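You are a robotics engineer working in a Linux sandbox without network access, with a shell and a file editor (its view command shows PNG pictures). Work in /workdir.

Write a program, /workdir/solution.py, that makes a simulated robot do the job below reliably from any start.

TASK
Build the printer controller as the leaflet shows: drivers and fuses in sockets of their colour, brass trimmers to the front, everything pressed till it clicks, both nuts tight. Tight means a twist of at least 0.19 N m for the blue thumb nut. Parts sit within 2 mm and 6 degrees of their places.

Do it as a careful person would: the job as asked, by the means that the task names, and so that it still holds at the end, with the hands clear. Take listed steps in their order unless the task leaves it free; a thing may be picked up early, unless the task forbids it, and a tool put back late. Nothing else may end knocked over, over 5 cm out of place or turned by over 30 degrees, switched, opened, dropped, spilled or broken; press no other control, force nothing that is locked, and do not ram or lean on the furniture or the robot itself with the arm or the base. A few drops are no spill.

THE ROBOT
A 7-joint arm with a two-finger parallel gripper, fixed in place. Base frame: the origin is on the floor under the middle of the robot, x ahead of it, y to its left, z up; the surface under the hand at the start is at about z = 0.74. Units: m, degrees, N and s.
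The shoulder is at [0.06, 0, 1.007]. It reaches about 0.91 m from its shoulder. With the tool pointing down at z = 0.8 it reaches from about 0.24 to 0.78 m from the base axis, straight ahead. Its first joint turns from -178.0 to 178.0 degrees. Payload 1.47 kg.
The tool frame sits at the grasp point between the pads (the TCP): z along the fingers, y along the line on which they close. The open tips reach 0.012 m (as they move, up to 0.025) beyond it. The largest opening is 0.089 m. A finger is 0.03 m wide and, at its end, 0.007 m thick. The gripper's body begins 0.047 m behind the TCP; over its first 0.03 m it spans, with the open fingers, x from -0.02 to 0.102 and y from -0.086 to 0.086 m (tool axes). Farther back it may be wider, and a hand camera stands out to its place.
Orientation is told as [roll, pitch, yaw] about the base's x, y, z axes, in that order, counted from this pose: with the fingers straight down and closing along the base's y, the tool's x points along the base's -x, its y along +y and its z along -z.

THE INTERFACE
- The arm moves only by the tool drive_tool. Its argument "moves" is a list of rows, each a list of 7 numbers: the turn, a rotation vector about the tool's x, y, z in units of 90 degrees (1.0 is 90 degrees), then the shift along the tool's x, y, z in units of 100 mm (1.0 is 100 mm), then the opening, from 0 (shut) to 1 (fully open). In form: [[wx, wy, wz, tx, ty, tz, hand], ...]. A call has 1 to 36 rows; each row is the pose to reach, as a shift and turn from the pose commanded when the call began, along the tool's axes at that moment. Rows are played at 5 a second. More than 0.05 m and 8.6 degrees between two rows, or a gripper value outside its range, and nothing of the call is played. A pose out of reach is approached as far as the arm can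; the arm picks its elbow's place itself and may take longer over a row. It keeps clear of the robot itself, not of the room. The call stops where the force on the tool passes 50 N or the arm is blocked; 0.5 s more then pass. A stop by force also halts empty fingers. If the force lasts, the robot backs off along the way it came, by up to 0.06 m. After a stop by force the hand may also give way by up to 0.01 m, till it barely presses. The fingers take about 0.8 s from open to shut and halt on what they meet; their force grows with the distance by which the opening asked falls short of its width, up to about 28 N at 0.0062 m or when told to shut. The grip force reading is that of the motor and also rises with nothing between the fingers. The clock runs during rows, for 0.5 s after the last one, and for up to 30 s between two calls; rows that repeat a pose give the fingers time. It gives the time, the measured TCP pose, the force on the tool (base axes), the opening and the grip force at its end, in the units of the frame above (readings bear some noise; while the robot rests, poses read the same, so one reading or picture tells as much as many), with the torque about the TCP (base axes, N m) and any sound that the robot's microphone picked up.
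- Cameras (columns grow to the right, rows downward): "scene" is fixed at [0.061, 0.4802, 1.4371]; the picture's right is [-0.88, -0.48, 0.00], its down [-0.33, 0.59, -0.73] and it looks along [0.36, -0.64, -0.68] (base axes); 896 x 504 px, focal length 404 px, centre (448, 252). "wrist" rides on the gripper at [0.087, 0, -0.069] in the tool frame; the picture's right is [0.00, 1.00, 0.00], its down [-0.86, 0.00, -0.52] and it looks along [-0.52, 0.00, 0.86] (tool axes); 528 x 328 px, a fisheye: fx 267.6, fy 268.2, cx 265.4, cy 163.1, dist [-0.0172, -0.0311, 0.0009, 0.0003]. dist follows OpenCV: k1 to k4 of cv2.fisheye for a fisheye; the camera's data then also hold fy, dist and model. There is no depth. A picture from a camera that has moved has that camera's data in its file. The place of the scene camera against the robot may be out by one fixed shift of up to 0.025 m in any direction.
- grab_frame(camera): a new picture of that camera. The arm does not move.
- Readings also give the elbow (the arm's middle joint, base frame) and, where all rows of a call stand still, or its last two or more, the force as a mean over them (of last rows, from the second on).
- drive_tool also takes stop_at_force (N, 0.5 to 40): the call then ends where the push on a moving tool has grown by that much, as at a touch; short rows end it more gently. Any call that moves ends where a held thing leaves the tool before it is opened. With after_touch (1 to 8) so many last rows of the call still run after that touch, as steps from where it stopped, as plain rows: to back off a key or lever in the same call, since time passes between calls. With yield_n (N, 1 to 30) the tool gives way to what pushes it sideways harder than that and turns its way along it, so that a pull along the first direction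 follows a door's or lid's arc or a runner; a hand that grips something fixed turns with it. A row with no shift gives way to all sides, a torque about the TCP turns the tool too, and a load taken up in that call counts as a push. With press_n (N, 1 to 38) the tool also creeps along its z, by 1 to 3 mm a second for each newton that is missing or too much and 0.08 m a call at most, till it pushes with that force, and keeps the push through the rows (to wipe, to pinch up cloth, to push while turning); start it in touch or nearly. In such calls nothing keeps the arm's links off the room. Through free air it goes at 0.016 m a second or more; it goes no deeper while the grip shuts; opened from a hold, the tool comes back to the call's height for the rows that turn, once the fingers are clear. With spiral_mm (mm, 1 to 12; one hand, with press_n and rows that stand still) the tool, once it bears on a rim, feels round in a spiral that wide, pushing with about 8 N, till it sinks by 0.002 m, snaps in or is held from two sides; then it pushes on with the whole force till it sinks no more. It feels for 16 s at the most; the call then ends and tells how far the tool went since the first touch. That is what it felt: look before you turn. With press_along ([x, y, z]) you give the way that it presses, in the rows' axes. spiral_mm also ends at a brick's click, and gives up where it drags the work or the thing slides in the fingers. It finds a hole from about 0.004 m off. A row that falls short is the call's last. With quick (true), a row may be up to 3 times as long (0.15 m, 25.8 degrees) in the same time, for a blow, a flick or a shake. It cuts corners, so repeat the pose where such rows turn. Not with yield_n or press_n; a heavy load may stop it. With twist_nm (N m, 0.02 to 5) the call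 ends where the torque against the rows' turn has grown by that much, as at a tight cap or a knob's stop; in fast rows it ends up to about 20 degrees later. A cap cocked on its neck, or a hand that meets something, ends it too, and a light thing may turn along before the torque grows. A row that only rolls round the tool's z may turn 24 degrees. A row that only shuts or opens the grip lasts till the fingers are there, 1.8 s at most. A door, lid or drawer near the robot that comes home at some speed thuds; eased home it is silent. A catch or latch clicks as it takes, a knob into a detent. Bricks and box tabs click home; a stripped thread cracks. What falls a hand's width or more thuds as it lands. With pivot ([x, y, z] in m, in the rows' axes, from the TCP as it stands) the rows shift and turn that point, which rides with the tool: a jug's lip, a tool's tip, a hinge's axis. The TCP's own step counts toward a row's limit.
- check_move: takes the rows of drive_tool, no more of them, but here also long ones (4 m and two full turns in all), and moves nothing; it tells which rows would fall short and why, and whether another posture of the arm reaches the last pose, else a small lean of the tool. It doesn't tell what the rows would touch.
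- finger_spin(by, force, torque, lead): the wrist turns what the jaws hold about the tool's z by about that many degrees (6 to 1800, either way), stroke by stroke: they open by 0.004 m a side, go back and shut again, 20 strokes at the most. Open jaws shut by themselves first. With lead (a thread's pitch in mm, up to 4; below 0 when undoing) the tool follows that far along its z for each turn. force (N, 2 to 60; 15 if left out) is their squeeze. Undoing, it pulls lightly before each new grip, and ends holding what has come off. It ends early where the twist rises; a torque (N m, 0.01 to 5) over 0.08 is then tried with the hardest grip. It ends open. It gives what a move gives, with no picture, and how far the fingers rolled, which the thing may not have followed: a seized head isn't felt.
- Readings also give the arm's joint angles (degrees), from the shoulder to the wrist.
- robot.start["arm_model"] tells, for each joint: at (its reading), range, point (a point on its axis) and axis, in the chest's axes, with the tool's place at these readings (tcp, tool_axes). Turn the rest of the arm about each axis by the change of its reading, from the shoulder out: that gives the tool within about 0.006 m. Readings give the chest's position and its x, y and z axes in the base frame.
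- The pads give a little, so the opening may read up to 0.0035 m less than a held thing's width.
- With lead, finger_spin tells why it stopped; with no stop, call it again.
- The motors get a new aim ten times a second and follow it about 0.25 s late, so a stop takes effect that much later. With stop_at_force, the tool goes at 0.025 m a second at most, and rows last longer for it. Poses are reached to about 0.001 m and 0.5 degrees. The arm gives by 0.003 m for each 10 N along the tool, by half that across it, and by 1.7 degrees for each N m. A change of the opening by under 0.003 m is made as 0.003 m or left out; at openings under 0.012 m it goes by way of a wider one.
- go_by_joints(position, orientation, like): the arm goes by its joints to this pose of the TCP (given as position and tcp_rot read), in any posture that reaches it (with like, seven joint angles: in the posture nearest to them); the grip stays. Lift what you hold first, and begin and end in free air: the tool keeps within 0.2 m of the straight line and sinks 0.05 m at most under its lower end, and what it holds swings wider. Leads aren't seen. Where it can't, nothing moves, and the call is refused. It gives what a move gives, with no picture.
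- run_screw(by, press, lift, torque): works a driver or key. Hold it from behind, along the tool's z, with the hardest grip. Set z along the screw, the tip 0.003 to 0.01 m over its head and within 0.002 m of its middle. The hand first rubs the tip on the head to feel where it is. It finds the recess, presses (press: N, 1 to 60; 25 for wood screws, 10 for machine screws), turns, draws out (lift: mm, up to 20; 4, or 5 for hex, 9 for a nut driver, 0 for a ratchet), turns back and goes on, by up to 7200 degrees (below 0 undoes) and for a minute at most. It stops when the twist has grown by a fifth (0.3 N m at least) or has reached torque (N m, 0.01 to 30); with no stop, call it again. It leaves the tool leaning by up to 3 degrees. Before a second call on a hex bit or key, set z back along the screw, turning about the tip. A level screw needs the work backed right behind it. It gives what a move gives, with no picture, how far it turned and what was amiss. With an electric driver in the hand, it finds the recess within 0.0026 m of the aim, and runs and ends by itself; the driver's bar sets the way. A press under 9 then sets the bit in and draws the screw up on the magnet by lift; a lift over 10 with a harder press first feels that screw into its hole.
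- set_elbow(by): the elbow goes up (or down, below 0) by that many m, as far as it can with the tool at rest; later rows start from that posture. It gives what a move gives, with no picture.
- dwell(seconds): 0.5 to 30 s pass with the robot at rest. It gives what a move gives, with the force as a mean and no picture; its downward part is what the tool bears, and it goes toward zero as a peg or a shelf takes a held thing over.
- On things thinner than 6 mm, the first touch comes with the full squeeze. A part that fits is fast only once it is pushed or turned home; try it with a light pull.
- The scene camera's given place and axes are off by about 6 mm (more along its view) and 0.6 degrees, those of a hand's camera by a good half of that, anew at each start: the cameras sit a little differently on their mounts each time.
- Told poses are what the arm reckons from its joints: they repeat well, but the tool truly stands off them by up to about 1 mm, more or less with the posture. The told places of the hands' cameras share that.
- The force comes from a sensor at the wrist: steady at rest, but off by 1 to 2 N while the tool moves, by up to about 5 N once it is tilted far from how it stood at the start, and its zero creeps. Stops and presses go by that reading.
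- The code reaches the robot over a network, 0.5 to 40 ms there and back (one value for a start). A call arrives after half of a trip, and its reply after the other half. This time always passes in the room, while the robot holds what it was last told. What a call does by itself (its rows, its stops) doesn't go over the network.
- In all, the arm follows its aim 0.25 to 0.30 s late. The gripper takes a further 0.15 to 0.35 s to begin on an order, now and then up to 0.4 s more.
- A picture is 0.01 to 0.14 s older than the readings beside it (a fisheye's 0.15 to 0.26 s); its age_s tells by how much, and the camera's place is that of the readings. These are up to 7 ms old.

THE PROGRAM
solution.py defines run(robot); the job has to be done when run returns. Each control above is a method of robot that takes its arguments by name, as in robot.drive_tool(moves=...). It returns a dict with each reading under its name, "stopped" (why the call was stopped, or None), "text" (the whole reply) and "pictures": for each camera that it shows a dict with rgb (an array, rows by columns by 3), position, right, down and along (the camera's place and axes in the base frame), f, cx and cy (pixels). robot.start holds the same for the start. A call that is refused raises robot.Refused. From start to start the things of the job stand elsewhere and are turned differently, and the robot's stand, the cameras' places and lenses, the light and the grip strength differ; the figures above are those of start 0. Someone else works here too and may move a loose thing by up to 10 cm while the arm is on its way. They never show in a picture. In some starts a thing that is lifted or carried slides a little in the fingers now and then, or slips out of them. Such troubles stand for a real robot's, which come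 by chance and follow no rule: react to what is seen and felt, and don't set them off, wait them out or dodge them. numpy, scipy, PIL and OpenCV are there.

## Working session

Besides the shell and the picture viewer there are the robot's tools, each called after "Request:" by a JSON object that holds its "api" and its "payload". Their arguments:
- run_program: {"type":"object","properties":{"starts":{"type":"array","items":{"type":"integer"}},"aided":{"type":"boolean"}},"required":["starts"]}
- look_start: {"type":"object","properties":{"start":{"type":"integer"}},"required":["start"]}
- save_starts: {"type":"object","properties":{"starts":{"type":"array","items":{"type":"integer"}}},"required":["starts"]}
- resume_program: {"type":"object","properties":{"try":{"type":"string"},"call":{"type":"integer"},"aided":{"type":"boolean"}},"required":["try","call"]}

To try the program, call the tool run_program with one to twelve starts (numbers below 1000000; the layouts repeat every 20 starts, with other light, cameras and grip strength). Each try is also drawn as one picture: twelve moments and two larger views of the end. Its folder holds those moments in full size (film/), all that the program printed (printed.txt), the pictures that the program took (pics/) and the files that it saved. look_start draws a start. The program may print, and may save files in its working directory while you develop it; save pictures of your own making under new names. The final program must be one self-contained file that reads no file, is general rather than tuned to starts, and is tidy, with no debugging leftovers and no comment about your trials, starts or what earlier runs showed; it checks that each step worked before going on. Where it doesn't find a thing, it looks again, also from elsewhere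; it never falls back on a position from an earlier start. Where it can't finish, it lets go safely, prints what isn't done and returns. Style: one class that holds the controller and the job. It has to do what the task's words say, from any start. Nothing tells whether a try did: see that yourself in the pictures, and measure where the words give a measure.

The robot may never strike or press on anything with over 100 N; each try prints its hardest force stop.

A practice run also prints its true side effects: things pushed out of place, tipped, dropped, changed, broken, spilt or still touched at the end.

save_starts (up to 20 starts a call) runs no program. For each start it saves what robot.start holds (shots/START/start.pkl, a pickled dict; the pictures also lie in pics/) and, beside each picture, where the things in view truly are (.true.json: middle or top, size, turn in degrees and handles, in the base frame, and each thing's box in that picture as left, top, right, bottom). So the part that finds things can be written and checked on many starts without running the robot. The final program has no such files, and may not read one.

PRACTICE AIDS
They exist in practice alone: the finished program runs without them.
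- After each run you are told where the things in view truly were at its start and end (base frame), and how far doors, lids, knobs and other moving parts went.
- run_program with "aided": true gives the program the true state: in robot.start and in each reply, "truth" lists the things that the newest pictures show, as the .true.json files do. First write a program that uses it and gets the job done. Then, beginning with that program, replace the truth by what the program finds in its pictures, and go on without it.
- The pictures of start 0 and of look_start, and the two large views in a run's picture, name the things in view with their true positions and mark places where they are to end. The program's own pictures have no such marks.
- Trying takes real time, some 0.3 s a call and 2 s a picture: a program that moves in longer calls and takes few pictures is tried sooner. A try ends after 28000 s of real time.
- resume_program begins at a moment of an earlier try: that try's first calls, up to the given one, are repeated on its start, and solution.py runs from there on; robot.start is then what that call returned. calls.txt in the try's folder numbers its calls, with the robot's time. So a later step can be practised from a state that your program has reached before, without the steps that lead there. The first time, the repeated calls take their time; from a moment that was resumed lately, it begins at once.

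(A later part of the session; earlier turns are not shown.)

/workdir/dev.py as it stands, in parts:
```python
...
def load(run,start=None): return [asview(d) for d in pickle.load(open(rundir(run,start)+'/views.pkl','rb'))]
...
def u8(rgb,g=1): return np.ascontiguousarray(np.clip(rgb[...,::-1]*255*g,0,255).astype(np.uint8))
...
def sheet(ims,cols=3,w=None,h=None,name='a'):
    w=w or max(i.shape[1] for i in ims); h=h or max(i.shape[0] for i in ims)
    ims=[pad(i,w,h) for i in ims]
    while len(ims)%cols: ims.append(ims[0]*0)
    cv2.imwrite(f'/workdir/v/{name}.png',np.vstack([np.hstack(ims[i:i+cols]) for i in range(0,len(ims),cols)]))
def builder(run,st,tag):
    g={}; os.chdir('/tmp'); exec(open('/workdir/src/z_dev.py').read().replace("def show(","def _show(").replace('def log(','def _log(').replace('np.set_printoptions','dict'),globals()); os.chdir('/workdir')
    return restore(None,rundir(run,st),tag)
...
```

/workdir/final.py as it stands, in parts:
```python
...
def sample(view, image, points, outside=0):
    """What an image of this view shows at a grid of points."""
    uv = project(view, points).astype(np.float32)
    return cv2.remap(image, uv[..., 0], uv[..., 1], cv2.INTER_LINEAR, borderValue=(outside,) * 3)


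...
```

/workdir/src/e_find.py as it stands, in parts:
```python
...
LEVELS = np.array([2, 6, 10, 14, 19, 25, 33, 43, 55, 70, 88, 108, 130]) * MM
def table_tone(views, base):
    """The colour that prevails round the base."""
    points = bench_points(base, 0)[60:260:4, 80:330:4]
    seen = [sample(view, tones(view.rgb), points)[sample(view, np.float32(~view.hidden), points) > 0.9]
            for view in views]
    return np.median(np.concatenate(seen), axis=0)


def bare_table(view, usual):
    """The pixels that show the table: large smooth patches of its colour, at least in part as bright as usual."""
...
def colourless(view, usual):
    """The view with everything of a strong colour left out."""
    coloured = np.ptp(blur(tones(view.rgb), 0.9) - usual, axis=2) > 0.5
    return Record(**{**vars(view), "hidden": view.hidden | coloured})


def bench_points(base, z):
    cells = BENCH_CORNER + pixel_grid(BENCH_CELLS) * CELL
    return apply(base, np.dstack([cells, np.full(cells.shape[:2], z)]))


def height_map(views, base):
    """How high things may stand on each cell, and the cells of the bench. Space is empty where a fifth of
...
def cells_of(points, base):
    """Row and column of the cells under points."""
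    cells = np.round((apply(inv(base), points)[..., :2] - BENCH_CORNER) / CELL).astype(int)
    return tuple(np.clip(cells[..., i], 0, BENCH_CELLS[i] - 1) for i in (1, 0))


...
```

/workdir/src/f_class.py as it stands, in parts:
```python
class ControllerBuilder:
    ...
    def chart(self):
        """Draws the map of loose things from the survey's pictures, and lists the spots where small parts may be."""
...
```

View /workdir/v/a.png

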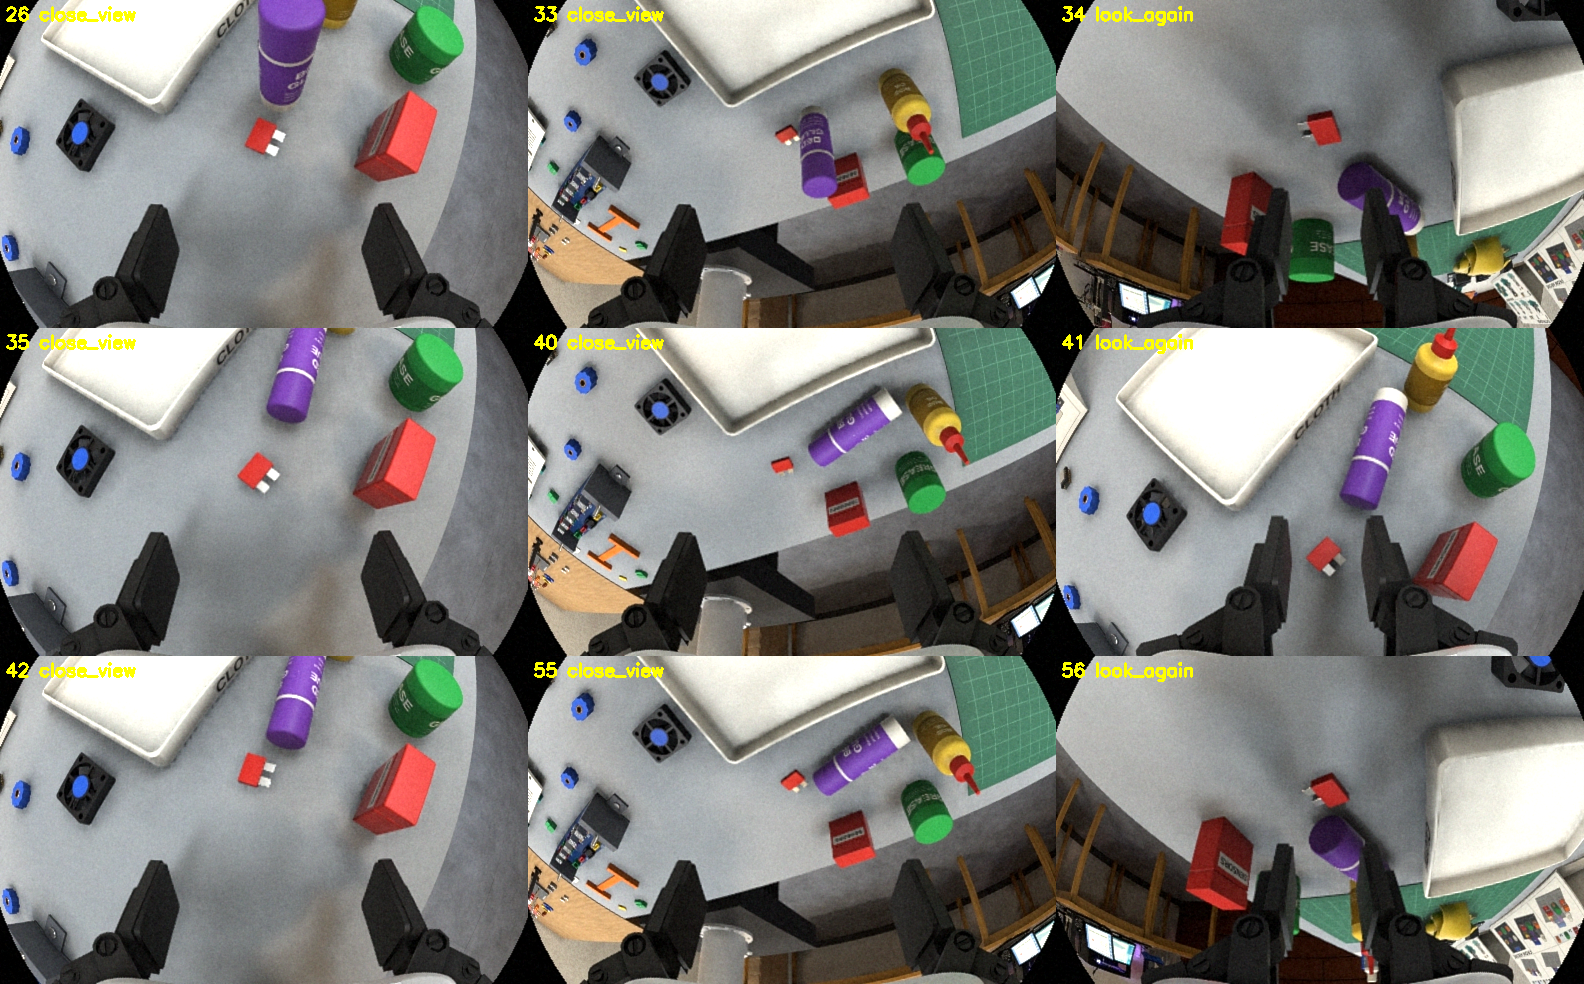

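```bash
cd /workdir; grep -n "arm stopped short" -B22 -A8 runs/041_start173/log.txt | cut -c1-260; cat > t.py <<'EOF'
from dev import *
V=load('041',173); b=builder('039',173,11)
b.views=[v for v in V if 'survey' in v.name][:15]; b.usual=table_tone(b.views,b.base)
for v in V: v.bare,v.pale=bare_table(v,b.usual),colourless(v,b.usual)
b.chart()
def pic(h,name):
    im=cv2.applyColorMap(np.uint8(np.clip(h/0.13*255,0,255)),cv2.COLORMAP_JET); im[h==0]=0
    r,c=cells_of(np.array([0.3212,-0.3304,0.74]),b.base); cv2.circle(im,(int(c),int(r)),5,(255,255,255),1)
    return cv2.resize(im[r-60:r+60,c-70:c+70][::-1],None,fx=4,fy=4,interpolation=0)
close=V[26:30]
h=b.loose.copy()
def carve(h,views):
    for z,above in list(zip(LEVELS,np.r_[0,LEVELS[:-1]]))[::-1]:
        pts=bench_points(b.base,z); bare=sum(sample(v,np.float32(v.bare),pts)>0.99 for v in views)
        h=np.where((bare>0)&(h>=z),np.minimum(h,(z+above)/2*(above>0)),h)
    return h
ims=[pic(b.loose,'s'),pic(carve(h,close),'c'),pic(height_map(b.views+close*2,b.base)[0],'h')]
for v in close[:3]:
    im=u8(v.rgb,1.2); im[v.bare]//=3; ims.append(im)
sheet(ims,3)
EOF
python3 t.py
```

```text
276-# short 0.2
277-1785 set_gap<take 3 324.6 -128.0 766.5 [-0.3, 60.1, -121.2] F [-0.5, -0.3, -0.3] g 18.8 q7 -167
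278-1786 creep<take 5 6 324.7 -128.3 778.2 [-0.3, 60.1, -121.2] F [-0.6, -0.1, -0.4] g 18.8 q7 -165
279-1787 check offer<insert row 7 (row 7: joint 4 at its end (1 is at the shoulder); short by 0.077 m and 0.0 degrees; another posture of th
280-1788 check offer<insert row 11, 12, 13, 14, 15, 16 (row 11: the arm would meet the robot's body; short by 0.023 m and 12.0 degrees; anot
281-1789 check offer<insert row 7 (row 7: the arm would meet the robot's body; short by 0.018 m and 0.0 degrees; another posture of the arm 
282-1790 check offer<insert row 16 (row 16: the arm would meet the robot's body; short by 0.104 m and 0.0 degrees; another posture of the ar
283-1793 follow<travel 22 380.5 13.2 814.5 [0.0, -30.3, -0.1] F [-0.2, 0.1, -0.9] g 18.8 q7 -164
284-1794 follow<travel 1 380.4 13.0 802.7 [0.0, -30.5, -0.2] F [-0.4, -0.4, -0.4] g 18.8 q7 -169 out of reach, approached as far as the arm can: row 1 (row 1: the arm would meet the robot's body; short by 0.003 m and 0.0 degrees)
285-1796 picture 60 check_hold<offer<insert
286-# truth in hand [-1.   0.1  0.2] tilt 1 yaw 0
287-# in hand ((0.35), (2.57), ([-0.7,  0. ,  0. ]), ([ 0. , -0.8, -0. ])) ((0.24), (1.77), ([ 0. ,  0.1, -1.4]), ([ 0. , -2.3, -0. ])) gap 0.0
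288-1797 follow<offer 1 381.2 13.1 797.9 [-0.2, -29.9, -0.1] F [0.3, -0.3, -0.3] g 18.8 q7 -171
289-1799 follow<settle 1 380.8 12.5 799.1 [-0.2, -30.0, -0.2] F [-0.2, -0.2, -0.6] g 18.8 q7 -170
290-1801 creep<feel 23 4 380.8 11.9 791.8 [-0.2, -30.0, -0.2] F [-0.2, -0.3, -0.5] g 18.8 q7 -174 out of reach, approached as far as the arm can: row 12 (row 12: the arm would meet the robot's body; short by 0.004 m and 0.0 degrees)
291-# touched [-0.8  0.1  9.9] seat yaw in tool 90
292-1802 press<insert 6 7 2 381.0 12.1 791.0 [-0.2, -30.0, -0.1] F [-0.3, -0.2, -0.7] g 18.8 q7 -175 out of reach, approached as far as the arm can: row 1 (row 1: the arm would meet the robot's body; short by 0.0 m and 0.0 degrees)
293-# offered [-0.6 -0.1  9.1]
294-1803 press<peck 6 13 2 381.0 11.8 789.9 [-0.1, -29.9, -0.2] F [-0.1, -0.2, -0.9] g 18.8 q7 -176 out of reach, approached as far as the arm can: row 1 (row 1: the arm would meet the robot's body; short by 0.0 m and 0.0 degrees)
295-# pecked [0.9 0.1 8. ] 1.1
296-1804 press<peck 6 2 2 412.9 -63.2 815.1 [1.4, -35.2, -12.9] F [8.6, -13.6, 9.5] g 18.8 q7 -170 stopped in row 1: the arm was blocked; the commanded pose is now the measured one
297-1805 follow<peck 22 414.2 -63.8 815.1 [1.2, -35.2, -13.3] F [0.1, -3.7, 0.6] g 18.8 q7 -171 stopped in row 2: the arm was blocked (arm near the robot's body); the commanded pose is now the measured one
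298:# TROUBLE red fuse the arm stopped short
299-1807 follow<lift 4 412.7 -60.9 843.9 [1.1, -35.0, -12.6] F [0.1, 0.1, -1.0] g 18.8 q7 -150
300-1811 follow<travel 22 376.0 -108.2 841.8 [42.5, -1.1, -151.4] F [0.0, -0.2, -0.7] g 18.8 q7 80
301-1812 follow<travel 19 349.9 -135.0 829.8 [32.5, 46.5, 137.8] F [0.2, 0.0, -1.1] g 18.8 q7 175 out of reach, approached as far as the arm can: row 14 (row 14: joint 2, 7 at its end (1 is at the shoulder); short by 0.003 m and 7.0 degrees)
302-# travel failed False
303-1814 follow<mend_posture 10 439.9 -178.1 960.9 [32.2, 46.4, 137.8] F [0.0, 0.0, -0.8] g 18.8 q7 169
304-# mend [-122.  -97.   62.  124. -115.  -65.  169.]
305-# mend [-122.  -97.   62.  124. -115.  -65.  169.]
306-# mend [-122.  -97.   62.  124. -115.  -65.  169.]
```

View /workdir/v/a.png

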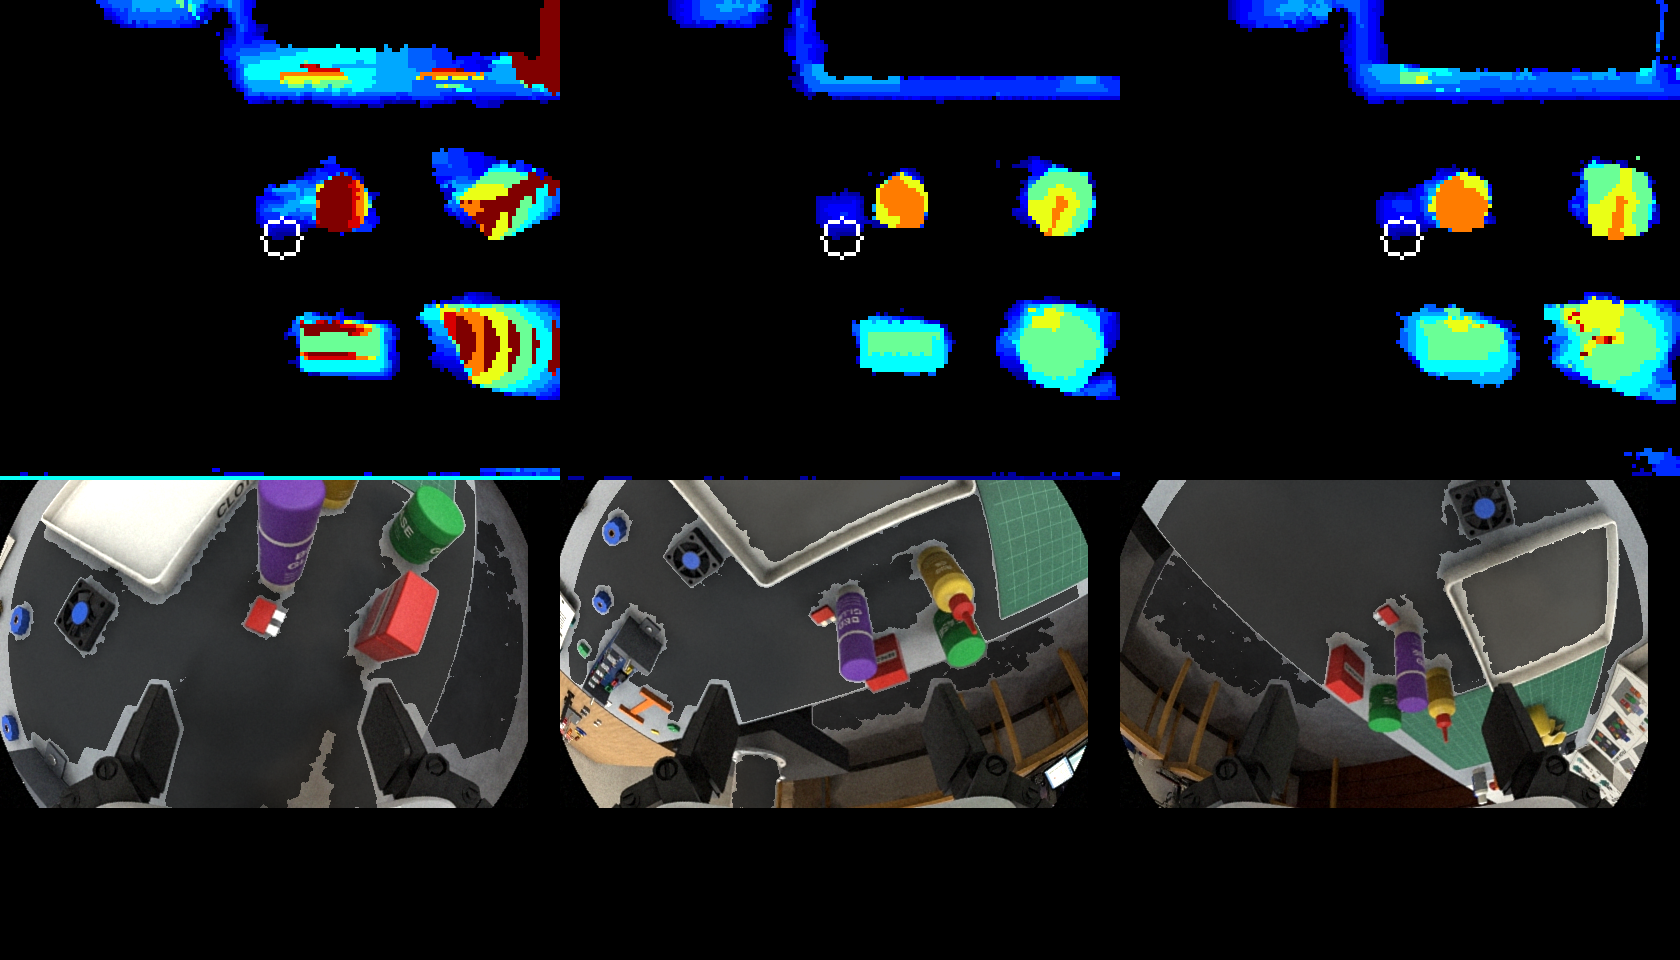

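```bash
cd /workdir && ls && wc -l src/* && cat t.py
```

```text
__pycache__
base.py
cal3.pkl
dev.py
dev0.py
dims.py
e1.py
ed.py
final.py
lg
lint.py
mk.sh
mkfinal.py
nt
old
pics
runs
shots
solution.py
src
src_bak1
src_bak2
src_bak3
src_bak4
start0
stats.py
t.py
t2.py
v
vw.py
x1.py
x2.py
x3.py
x4.py
   131 src/a_geom.py
   245 src/b_fit.py
   165 src/c_parts.py
   242 src/d_arm.py
   333 src/e_find.py
   868 src/f_class.py
     4 src/run.txt
   133 src/z_dev.py
  2121 total
from dev import *
V=load('041',173); b=builder('039',173,11)
b.views=[v for v in V if 'survey' in v.name][:15]; b.usual=table_tone(b.views,b.base)
for v in V: v.bare,v.pale=bare_table(v,b.usual),colourless(v,b.usual)
b.chart()
def pic(h,name):
    im=cv2.applyColorMap(np.uint8(np.clip(h/0.13*255,0,255)),cv2.COLORMAP_JET); im[h==0]=0
    r,c=cells_of(np.array([0.3212,-0.3304,0.74]),b.base); cv2.circle(im,(int(c),int(r)),5,(255,255,255),1)
    return cv2.resize(im[r-60:r+60,c-70:c+70][::-1],None,fx=4,fy=4,interpolation=0)
close=V[26:30]
h=b.loose.copy()
def carve(h,views):
    for z,above in list(zip(LEVELS,np.r_[0,LEVELS[:-1]]))[::-1]:
        pts=bench_points(b.base,z); bare=sum(sample(v,np.float32(v.bare),pts)>0.99 for v in views)
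        h=np.where((bare>0)&(h>=z),np.minimum(h,(z+above)/2*(above>0)),h)
    return h
ims=[pic(b.loose,'s'),pic(carve(h,close),'c'),pic(height_map(b.views+close*2,b.base)[0],'h')]
for v in close[:3]:
    im=u8(v.rgb,1.2); im[v.bare]//=3; ims.append(im)
sheet(ims,3)
```

```bash
cd /workdir && cat src/d_arm.py
```

```text
# ---------------------------------------------------------------- the hand

SHOULDER, SHOULDER_HEIGHT = np.array([0.06, 0, 0]), 1.007
FULL_GAP = 89 * MM
TRAVEL = 0.15


def hand_pose(at, side, tilt=0):
    """The fingers pointing down at a place, the camera toward the heading side, then swung up by tilt."""
    return shift(at) @ turn(Z, side) @ DOWN @ turn(Y, tilt)


def tip_reach(gap):
    """How far the fingertips stand out beyond the TCP."""
    return np.interp(gap / MM, (0, 13, 22, 40, 58, 67, 89), (24.8, 25.3, 25.3, 24.2, 21.7, 19.5, 12.6)) * MM


def opening_for(gap):
    return float(np.interp(gap / MM, (0, 12.9, 22.1, 36, 70.9, 88.8), (0, 0.15, 0.25, 0.4, 0.8, 1)))


def hand_boxes(gap):
    """Boxes (low and high corner, tool frame) round the fingers, their linkage, the body, camera and wrist."""
    g, tip = gap / 2 / MM, tip_reach(gap) / MM
    finger = [((-15, g, tip - 19), (15, g + 7.5, tip)), ((-15, g, tip - 45), (15, g + 12.5, tip - 17)),
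              ((-17, g, tip - 58), (17, g + 20, tip - 42)), ((-19, g, -55), (19, g + 38, tip - 52))]
    boxes = [np.sort(np.array(box) * (1, s, 1), axis=0) for box in finger for s in SIDES]
    return np.array(boxes + [((-26, -62, -77), (26, 62, -44)), ((-52, -55, -150), (52, 55, -77)),
                             ((20, -26, -100), (108, 26, -44)), ((-48, -48, -340), (48, 48, -150))]) * MM


@functools.lru_cache
def hand_points(gap):
    """Points that fill the hand's boxes, and the volume (cubic mm) that each stands for."""
    points, volumes = [], []
    for low, high in hand_boxes(gap):
        counts = np.clip(np.round((high - low) / (3 * MM)), 2, 8).astype(int)
        points += itertools.product(*map(np.linspace, low, high, counts))
        volumes += [np.prod((high - low) / MM / counts)] * np.prod(counts)
    return np.array(points), np.array(volumes)


@functools.lru_cache
def fingers_closing(width, play):
    """Points of the hand as it closes on something from so many mm wider."""
    return np.concatenate([hand_points(gap)[0] for gap in (width - 2 * MM, width + play * MM)])


def corners_of(low, high):
    return np.array(list(itertools.product(*zip(low, high))))


def bearing(point):
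    return heading(point - SHOULDER)


def to_stance(T, roll_near=0):
    """A pose as bearing, reach, height, roll of the wrist and lean: blending these keeps off the wrist's stop."""
    at, across = T[:3, 3], np.cross(-Z, T[:3, 2])
    lean = across / (np.linalg.norm(across) + 1e-12) * np.degrees(np.arctan2(np.linalg.norm(across), -T[2, 2]))
    roll = heading((turn(-lean, 1) @ T)[:3, 0]) - bearing(at)
    lean = apply(turn(Z, -bearing(at)), lean)
    return np.r_[bearing(at), np.hypot(*(at - SHOULDER)[:2]), at[2], roll_near + wrap(roll - roll_near), lean[:2]]


def from_stance(stance):
    angle, reach, height, roll, *lean = stance
    return shift(SHOULDER) @ turn(Z, angle) @ shift(reach, 0, height) @ turn((*lean, 0), 1) @ hand_pose((0, 0, 0), roll)


def roll_of(T):
    return abs(to_stance(T)[3])


def overstretch(T):
    """How far the wrist would be beyond the arm's comfortable reach."""
    x, y, z = apply(inv(T), SHOULDER + SHOULDER_HEIGHT * Z)
    return max(np.hypot(np.hypot(x, y) - 0.076, z + 0.247) - 0.63, 0)


def way_round(start, end, base):
    """Points by way of which a load is carried past the assembly rather than over it."""
    corners = [[apply(base, (x, y, 0)) for y in (-0.065, 0.065)] for x in (-0.16, 0.16)]
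    ways = [[]] + [way for pair in corners for way in (pair, pair[::-1], pair[:1], pair[1:])]

    def cost(way):
        points = apply(inv(base), [start, *way, end])[:, :2]
        over = np.all(np.abs(np.linspace(points[:-1], points[1:], 40)) < (0.13, 0.045), axis=2).mean(0)
        return np.linalg.norm(np.diff(points, axis=0), axis=1) @ (1 + 12 * over)

    return min(ways, key=cost)


def blend_stances(start, end, via):
    """Stances from one to another that pass over the points via."""
    points = np.array([from_stance(start)[:3, 3], *via, from_stance(end)[:3, 3]])
    way = np.r_[0, np.cumsum(np.linalg.norm(np.diff(points[:, :2], axis=0), axis=1) + 1e-6)]
    count = 2 + int(min(max(way[-1] / 0.04, np.max(np.abs(end - start) / (6, 0.04, 0.04, 20, 20, 20))), 28))
    shares = np.union1d(np.linspace(0, 1, count), way / way[-1])
    stances = start + np.outer(shares, end - start)
    for column, values in enumerate(np.array([to_stance(shift(point) @ DOWN)[:2] for point in points]).T):
        stances[:, column] = np.interp(shares, way / way[-1], values)
    return stances


def subdivide(poses, metres, degrees):
    """The poses after the first, with enough between them that no step is longer than given."""
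    steps = []
    for A, B in zip(poses, poses[1:]):
        length, angle = apart(A, B)
        n = int(max(length / metres, angle / degrees)) + 1
        steps += [nudge(A, twist_between(A, B) * k / n) for k in range(1, n + 1)]
    return steps


class Trouble(Exception):
    """A step that did not work out."""


def hidden_by_hand(view, margin):
    """The pixels that show the fingers or the lens's dark corners."""
    mask = np.uint8(np.linalg.norm(pixel_grid(view.size) - view.centre, axis=2) > view.focal[0] * 0.97)
    for box in hand_boxes(view.gap)[:8]:
        outline = cv2.convexHull(np.round(project(view, apply(view.tool, corners_of(*box)))).astype(np.int32))
        cv2.fillConvexPoly(mask, outline, 1)
    return grow(mask, margin)


# ---------------------------------------------------------------- ways to take hold

SLANT = 60


def upright(T):
    return T[2, 2] > 0.85


def footing(part, T):
    """The level frame under the middle of a part, along its most level edges, and the part's size in it."""
    F = turn(Z, heading(T[:3, np.argmin(np.abs(T[2, :3]))]))
    points = apply(inv(F) @ T, part.model.points)
    low, high = points.min(0), points.max(0)
    return F @ shift(*(low + high)[:2] / 2, low[2]), high - low


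def laid_flat(part, T, supports):
    """T made exact, if it is nearly a pose in which the part rests flat at one of these heights; else None."""
    up = T[:3, :3] @ np.round(T[2, :3])
    flat = nudge(T @ shift(part.middle), np.r_[0, 0, 0, np.cross(up, Z)]) @ shift(-part.middle)
    sink = min(footing(part, flat)[0][2, 3] - np.array(supports), key=abs)
    return shift(0, 0, -sink) @ flat if np.abs(T[2, :3]).max() > 0.994 and abs(sink) < 6 * MM else None


def bite(flank, tip):
    """The share of a flank, given by its corners in the tool's frame, that a pad bears on."""
    x, _, z = np.linspace(*np.linspace(flank[:2], flank[2:], 6).transpose(1, 0, 2), 6).T
    return np.clip(np.minimum(tip - z, 15 * MM - np.abs(x)) / (1.5 * MM), 0, 1).mean()


def grip_frames(part, T, any_way):
    """Frames in the part's middle with y along a way to close on it, and how far (degrees) that is off its edges."""
    up = np.argmax(np.abs(T[2, :3]))
    F = T @ pose(part.middle, np.roll(np.eye(3), -up - 1, axis=1) * np.sign([T[2, up], 1, T[2, up]]))
    if not any_way:
        return [(F @ turn(Z, side), 0) for side in range(0, 360, min(90, part.period))]
    frames = [F] if F[2, 2] > 0.999 else [F, level(F, F[2, 3])]
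    return [(S @ turn(Z, side), abs((side + 45) % 90 - 45)) for S in frames for side in range(0, 360, 15)]


def same_grip(a, b):
    """Whether the fingertips come down on the same places."""
    tips = [apply(grip.tool, (0, 0, 25 * MM)) for grip in (a, b)]
    parallel = abs(a.tool[:3, 1] @ b.tool[:3, 1]) > 0.98
    return parallel and np.linalg.norm(np.subtract(*tips)) < 5 * MM and abs(a.gap - b.gap) < MM


def top_grips(part, T, floor, any_way):
    """Grips from above, raised where floor (the height of what is under points) is in the hand's way.
    Only the plain ones, centred and straight, leave room to fit the part."""
    for F, skew in grip_frames(part, T, any_way):
        points = apply(inv(F) @ T, part.model.points)
        foot = points[:, 2].min()
        if part is BOARD:
            points = points[points[:, 2] > foot + part.tips]
        left, right = points[:, 1].min(), points[:, 1].max()
        width, tip = right - left, tip_reach(right - left)
        flanks = [np.clip(points[np.abs(points[:, 1] - y) < MM], -15 * MM, 15 * MM) for y in (left, right)]
        stagger = max(flank[:, 0].min() for flank in flanks) - min(flank[:, 0].max() for flank in flanks)
        flanks = [apply(F, corners_of(flank.min(0), flank.max(0))[[0, 1, 4, 5]]) for flank in flanks]
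        leans = (0,) if part.large else (0, -12, 12, -24, 24, 36, 48)
        for offset, lean, play in itertools.product((0, -4, 4, -8, 8, -12, 12), leans, (10, 5) * int(width < 70 * MM)):
            fingertips = offset * MM, (left + right) / 2, foot + part.tips * upright(T)
            tool = F @ hand_pose(fingertips, 0, lean) @ shift(0, 0, -tip)
            hand = apply(tool, fingers_closing(round(width, 3), play))
            raised = max(np.max(floor(hand) - hand[:, 2]) + 0.8 * MM, 0)
            tool = shift(0, 0, raised) @ tool
            share = min(bite(apply(inv(tool), flank), tip) for flank in flanks)
            cost = max(200 / (share + 0.01) ** 2 - 500, 0) + 10 * skew + 50 * max(stagger, 0) / MM
            yield Record(tool=tool, width=width, gap=width + play * MM, slanted=False, square=not any_way,
                         plain=part.large or not any_way and lean == 0 and raised < 2 * MM and abs(offset) < 5,
                         cost=cost + 8 * abs(offset) + 6 * abs(lean) + 15 * (10 - play))


def slanted_grips(part, T):
    """Grips on a lying part from which a quarter turn of the hand brings its top up, or nearer to that."""
    F, size = footing(part, T)
    for side in range(0, 360, 90):
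        ahead = F @ turn(Z, side)
        length, width = size[:2] if side % 180 == 0 else size[1::-1]
        if ahead[:3, 0] @ T[:3, 2] < -0.9 or T[2, 2] < -0.9:
            corner = (length / 2 - min(part.shank, length + 1.5 * MM), 0, 0.6 * MM)
            tool = ahead @ hand_pose(corner, 0, SLANT) @ shift(15 * MM, 0, -tip_reach(width))
            yield Record(tool=tool, width=width, gap=width + 10 * MM, slanted=True, plain=False, square=True,
                         cost=100 * (length - min(size[:2])) / MM * (T[2, 2] < -0.9))


def shoves(part, T, floor):
    """Ways to push a part along with the shut fingertips, as low as floor lets them pass."""
    points, middle = apply(T, part.model.points), apply(T, part.middle)
    foot, top = points[:, 2].min(), points[:, 2].max()
    for angle, (side, lead, offset), length in itertools.product(
            range(0, 360, 15), ((90, 7, 0), (90, 7, -10), (90, 7, 10), (0, 15, 0)), (0.025, 0.045)):
        ahead, across = turn(Z, angle)[:3, :2].T
        behind = np.max((middle - points) @ ahead) + (lead + 2) * MM
        start = np.r_[middle[:2], foot + tip_reach(0)] - behind * ahead + offset * MM * across
        way = np.outer(np.linspace(0, length, 12), ahead)[:, None]
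        hand = apply(hand_pose(start, angle + side), hand_points(0)[0]) + way
        raised = max(np.max(floor(hand) - hand[..., 2]), 0) + MM
        blocked = np.mean(floor(points + way) > np.maximum(points[:, 2], foot + 2 * MM))
        if top - foot - raised > 2.5 * MM:
            for flip in (0, 180):
                yield Record(tool=hand_pose(start + raised * Z, angle + side + flip), by=length * ahead,
                             cost=2e4 * blocked + 500 * raised / (top - foot) + 15 * abs(offset) + 10 * lead)


def sits_in(part, T, seat):
    """Whether a part at T has entered its seat."""
    points = apply(T, part.model.points)
    return any(np.all(np.abs(points - apply(seat @ turn(Z, yaw), part.model.points)) < np.array([1.6, 1.6, 3]) * MM)
               for yaw in range(0, 360, part.period))
```

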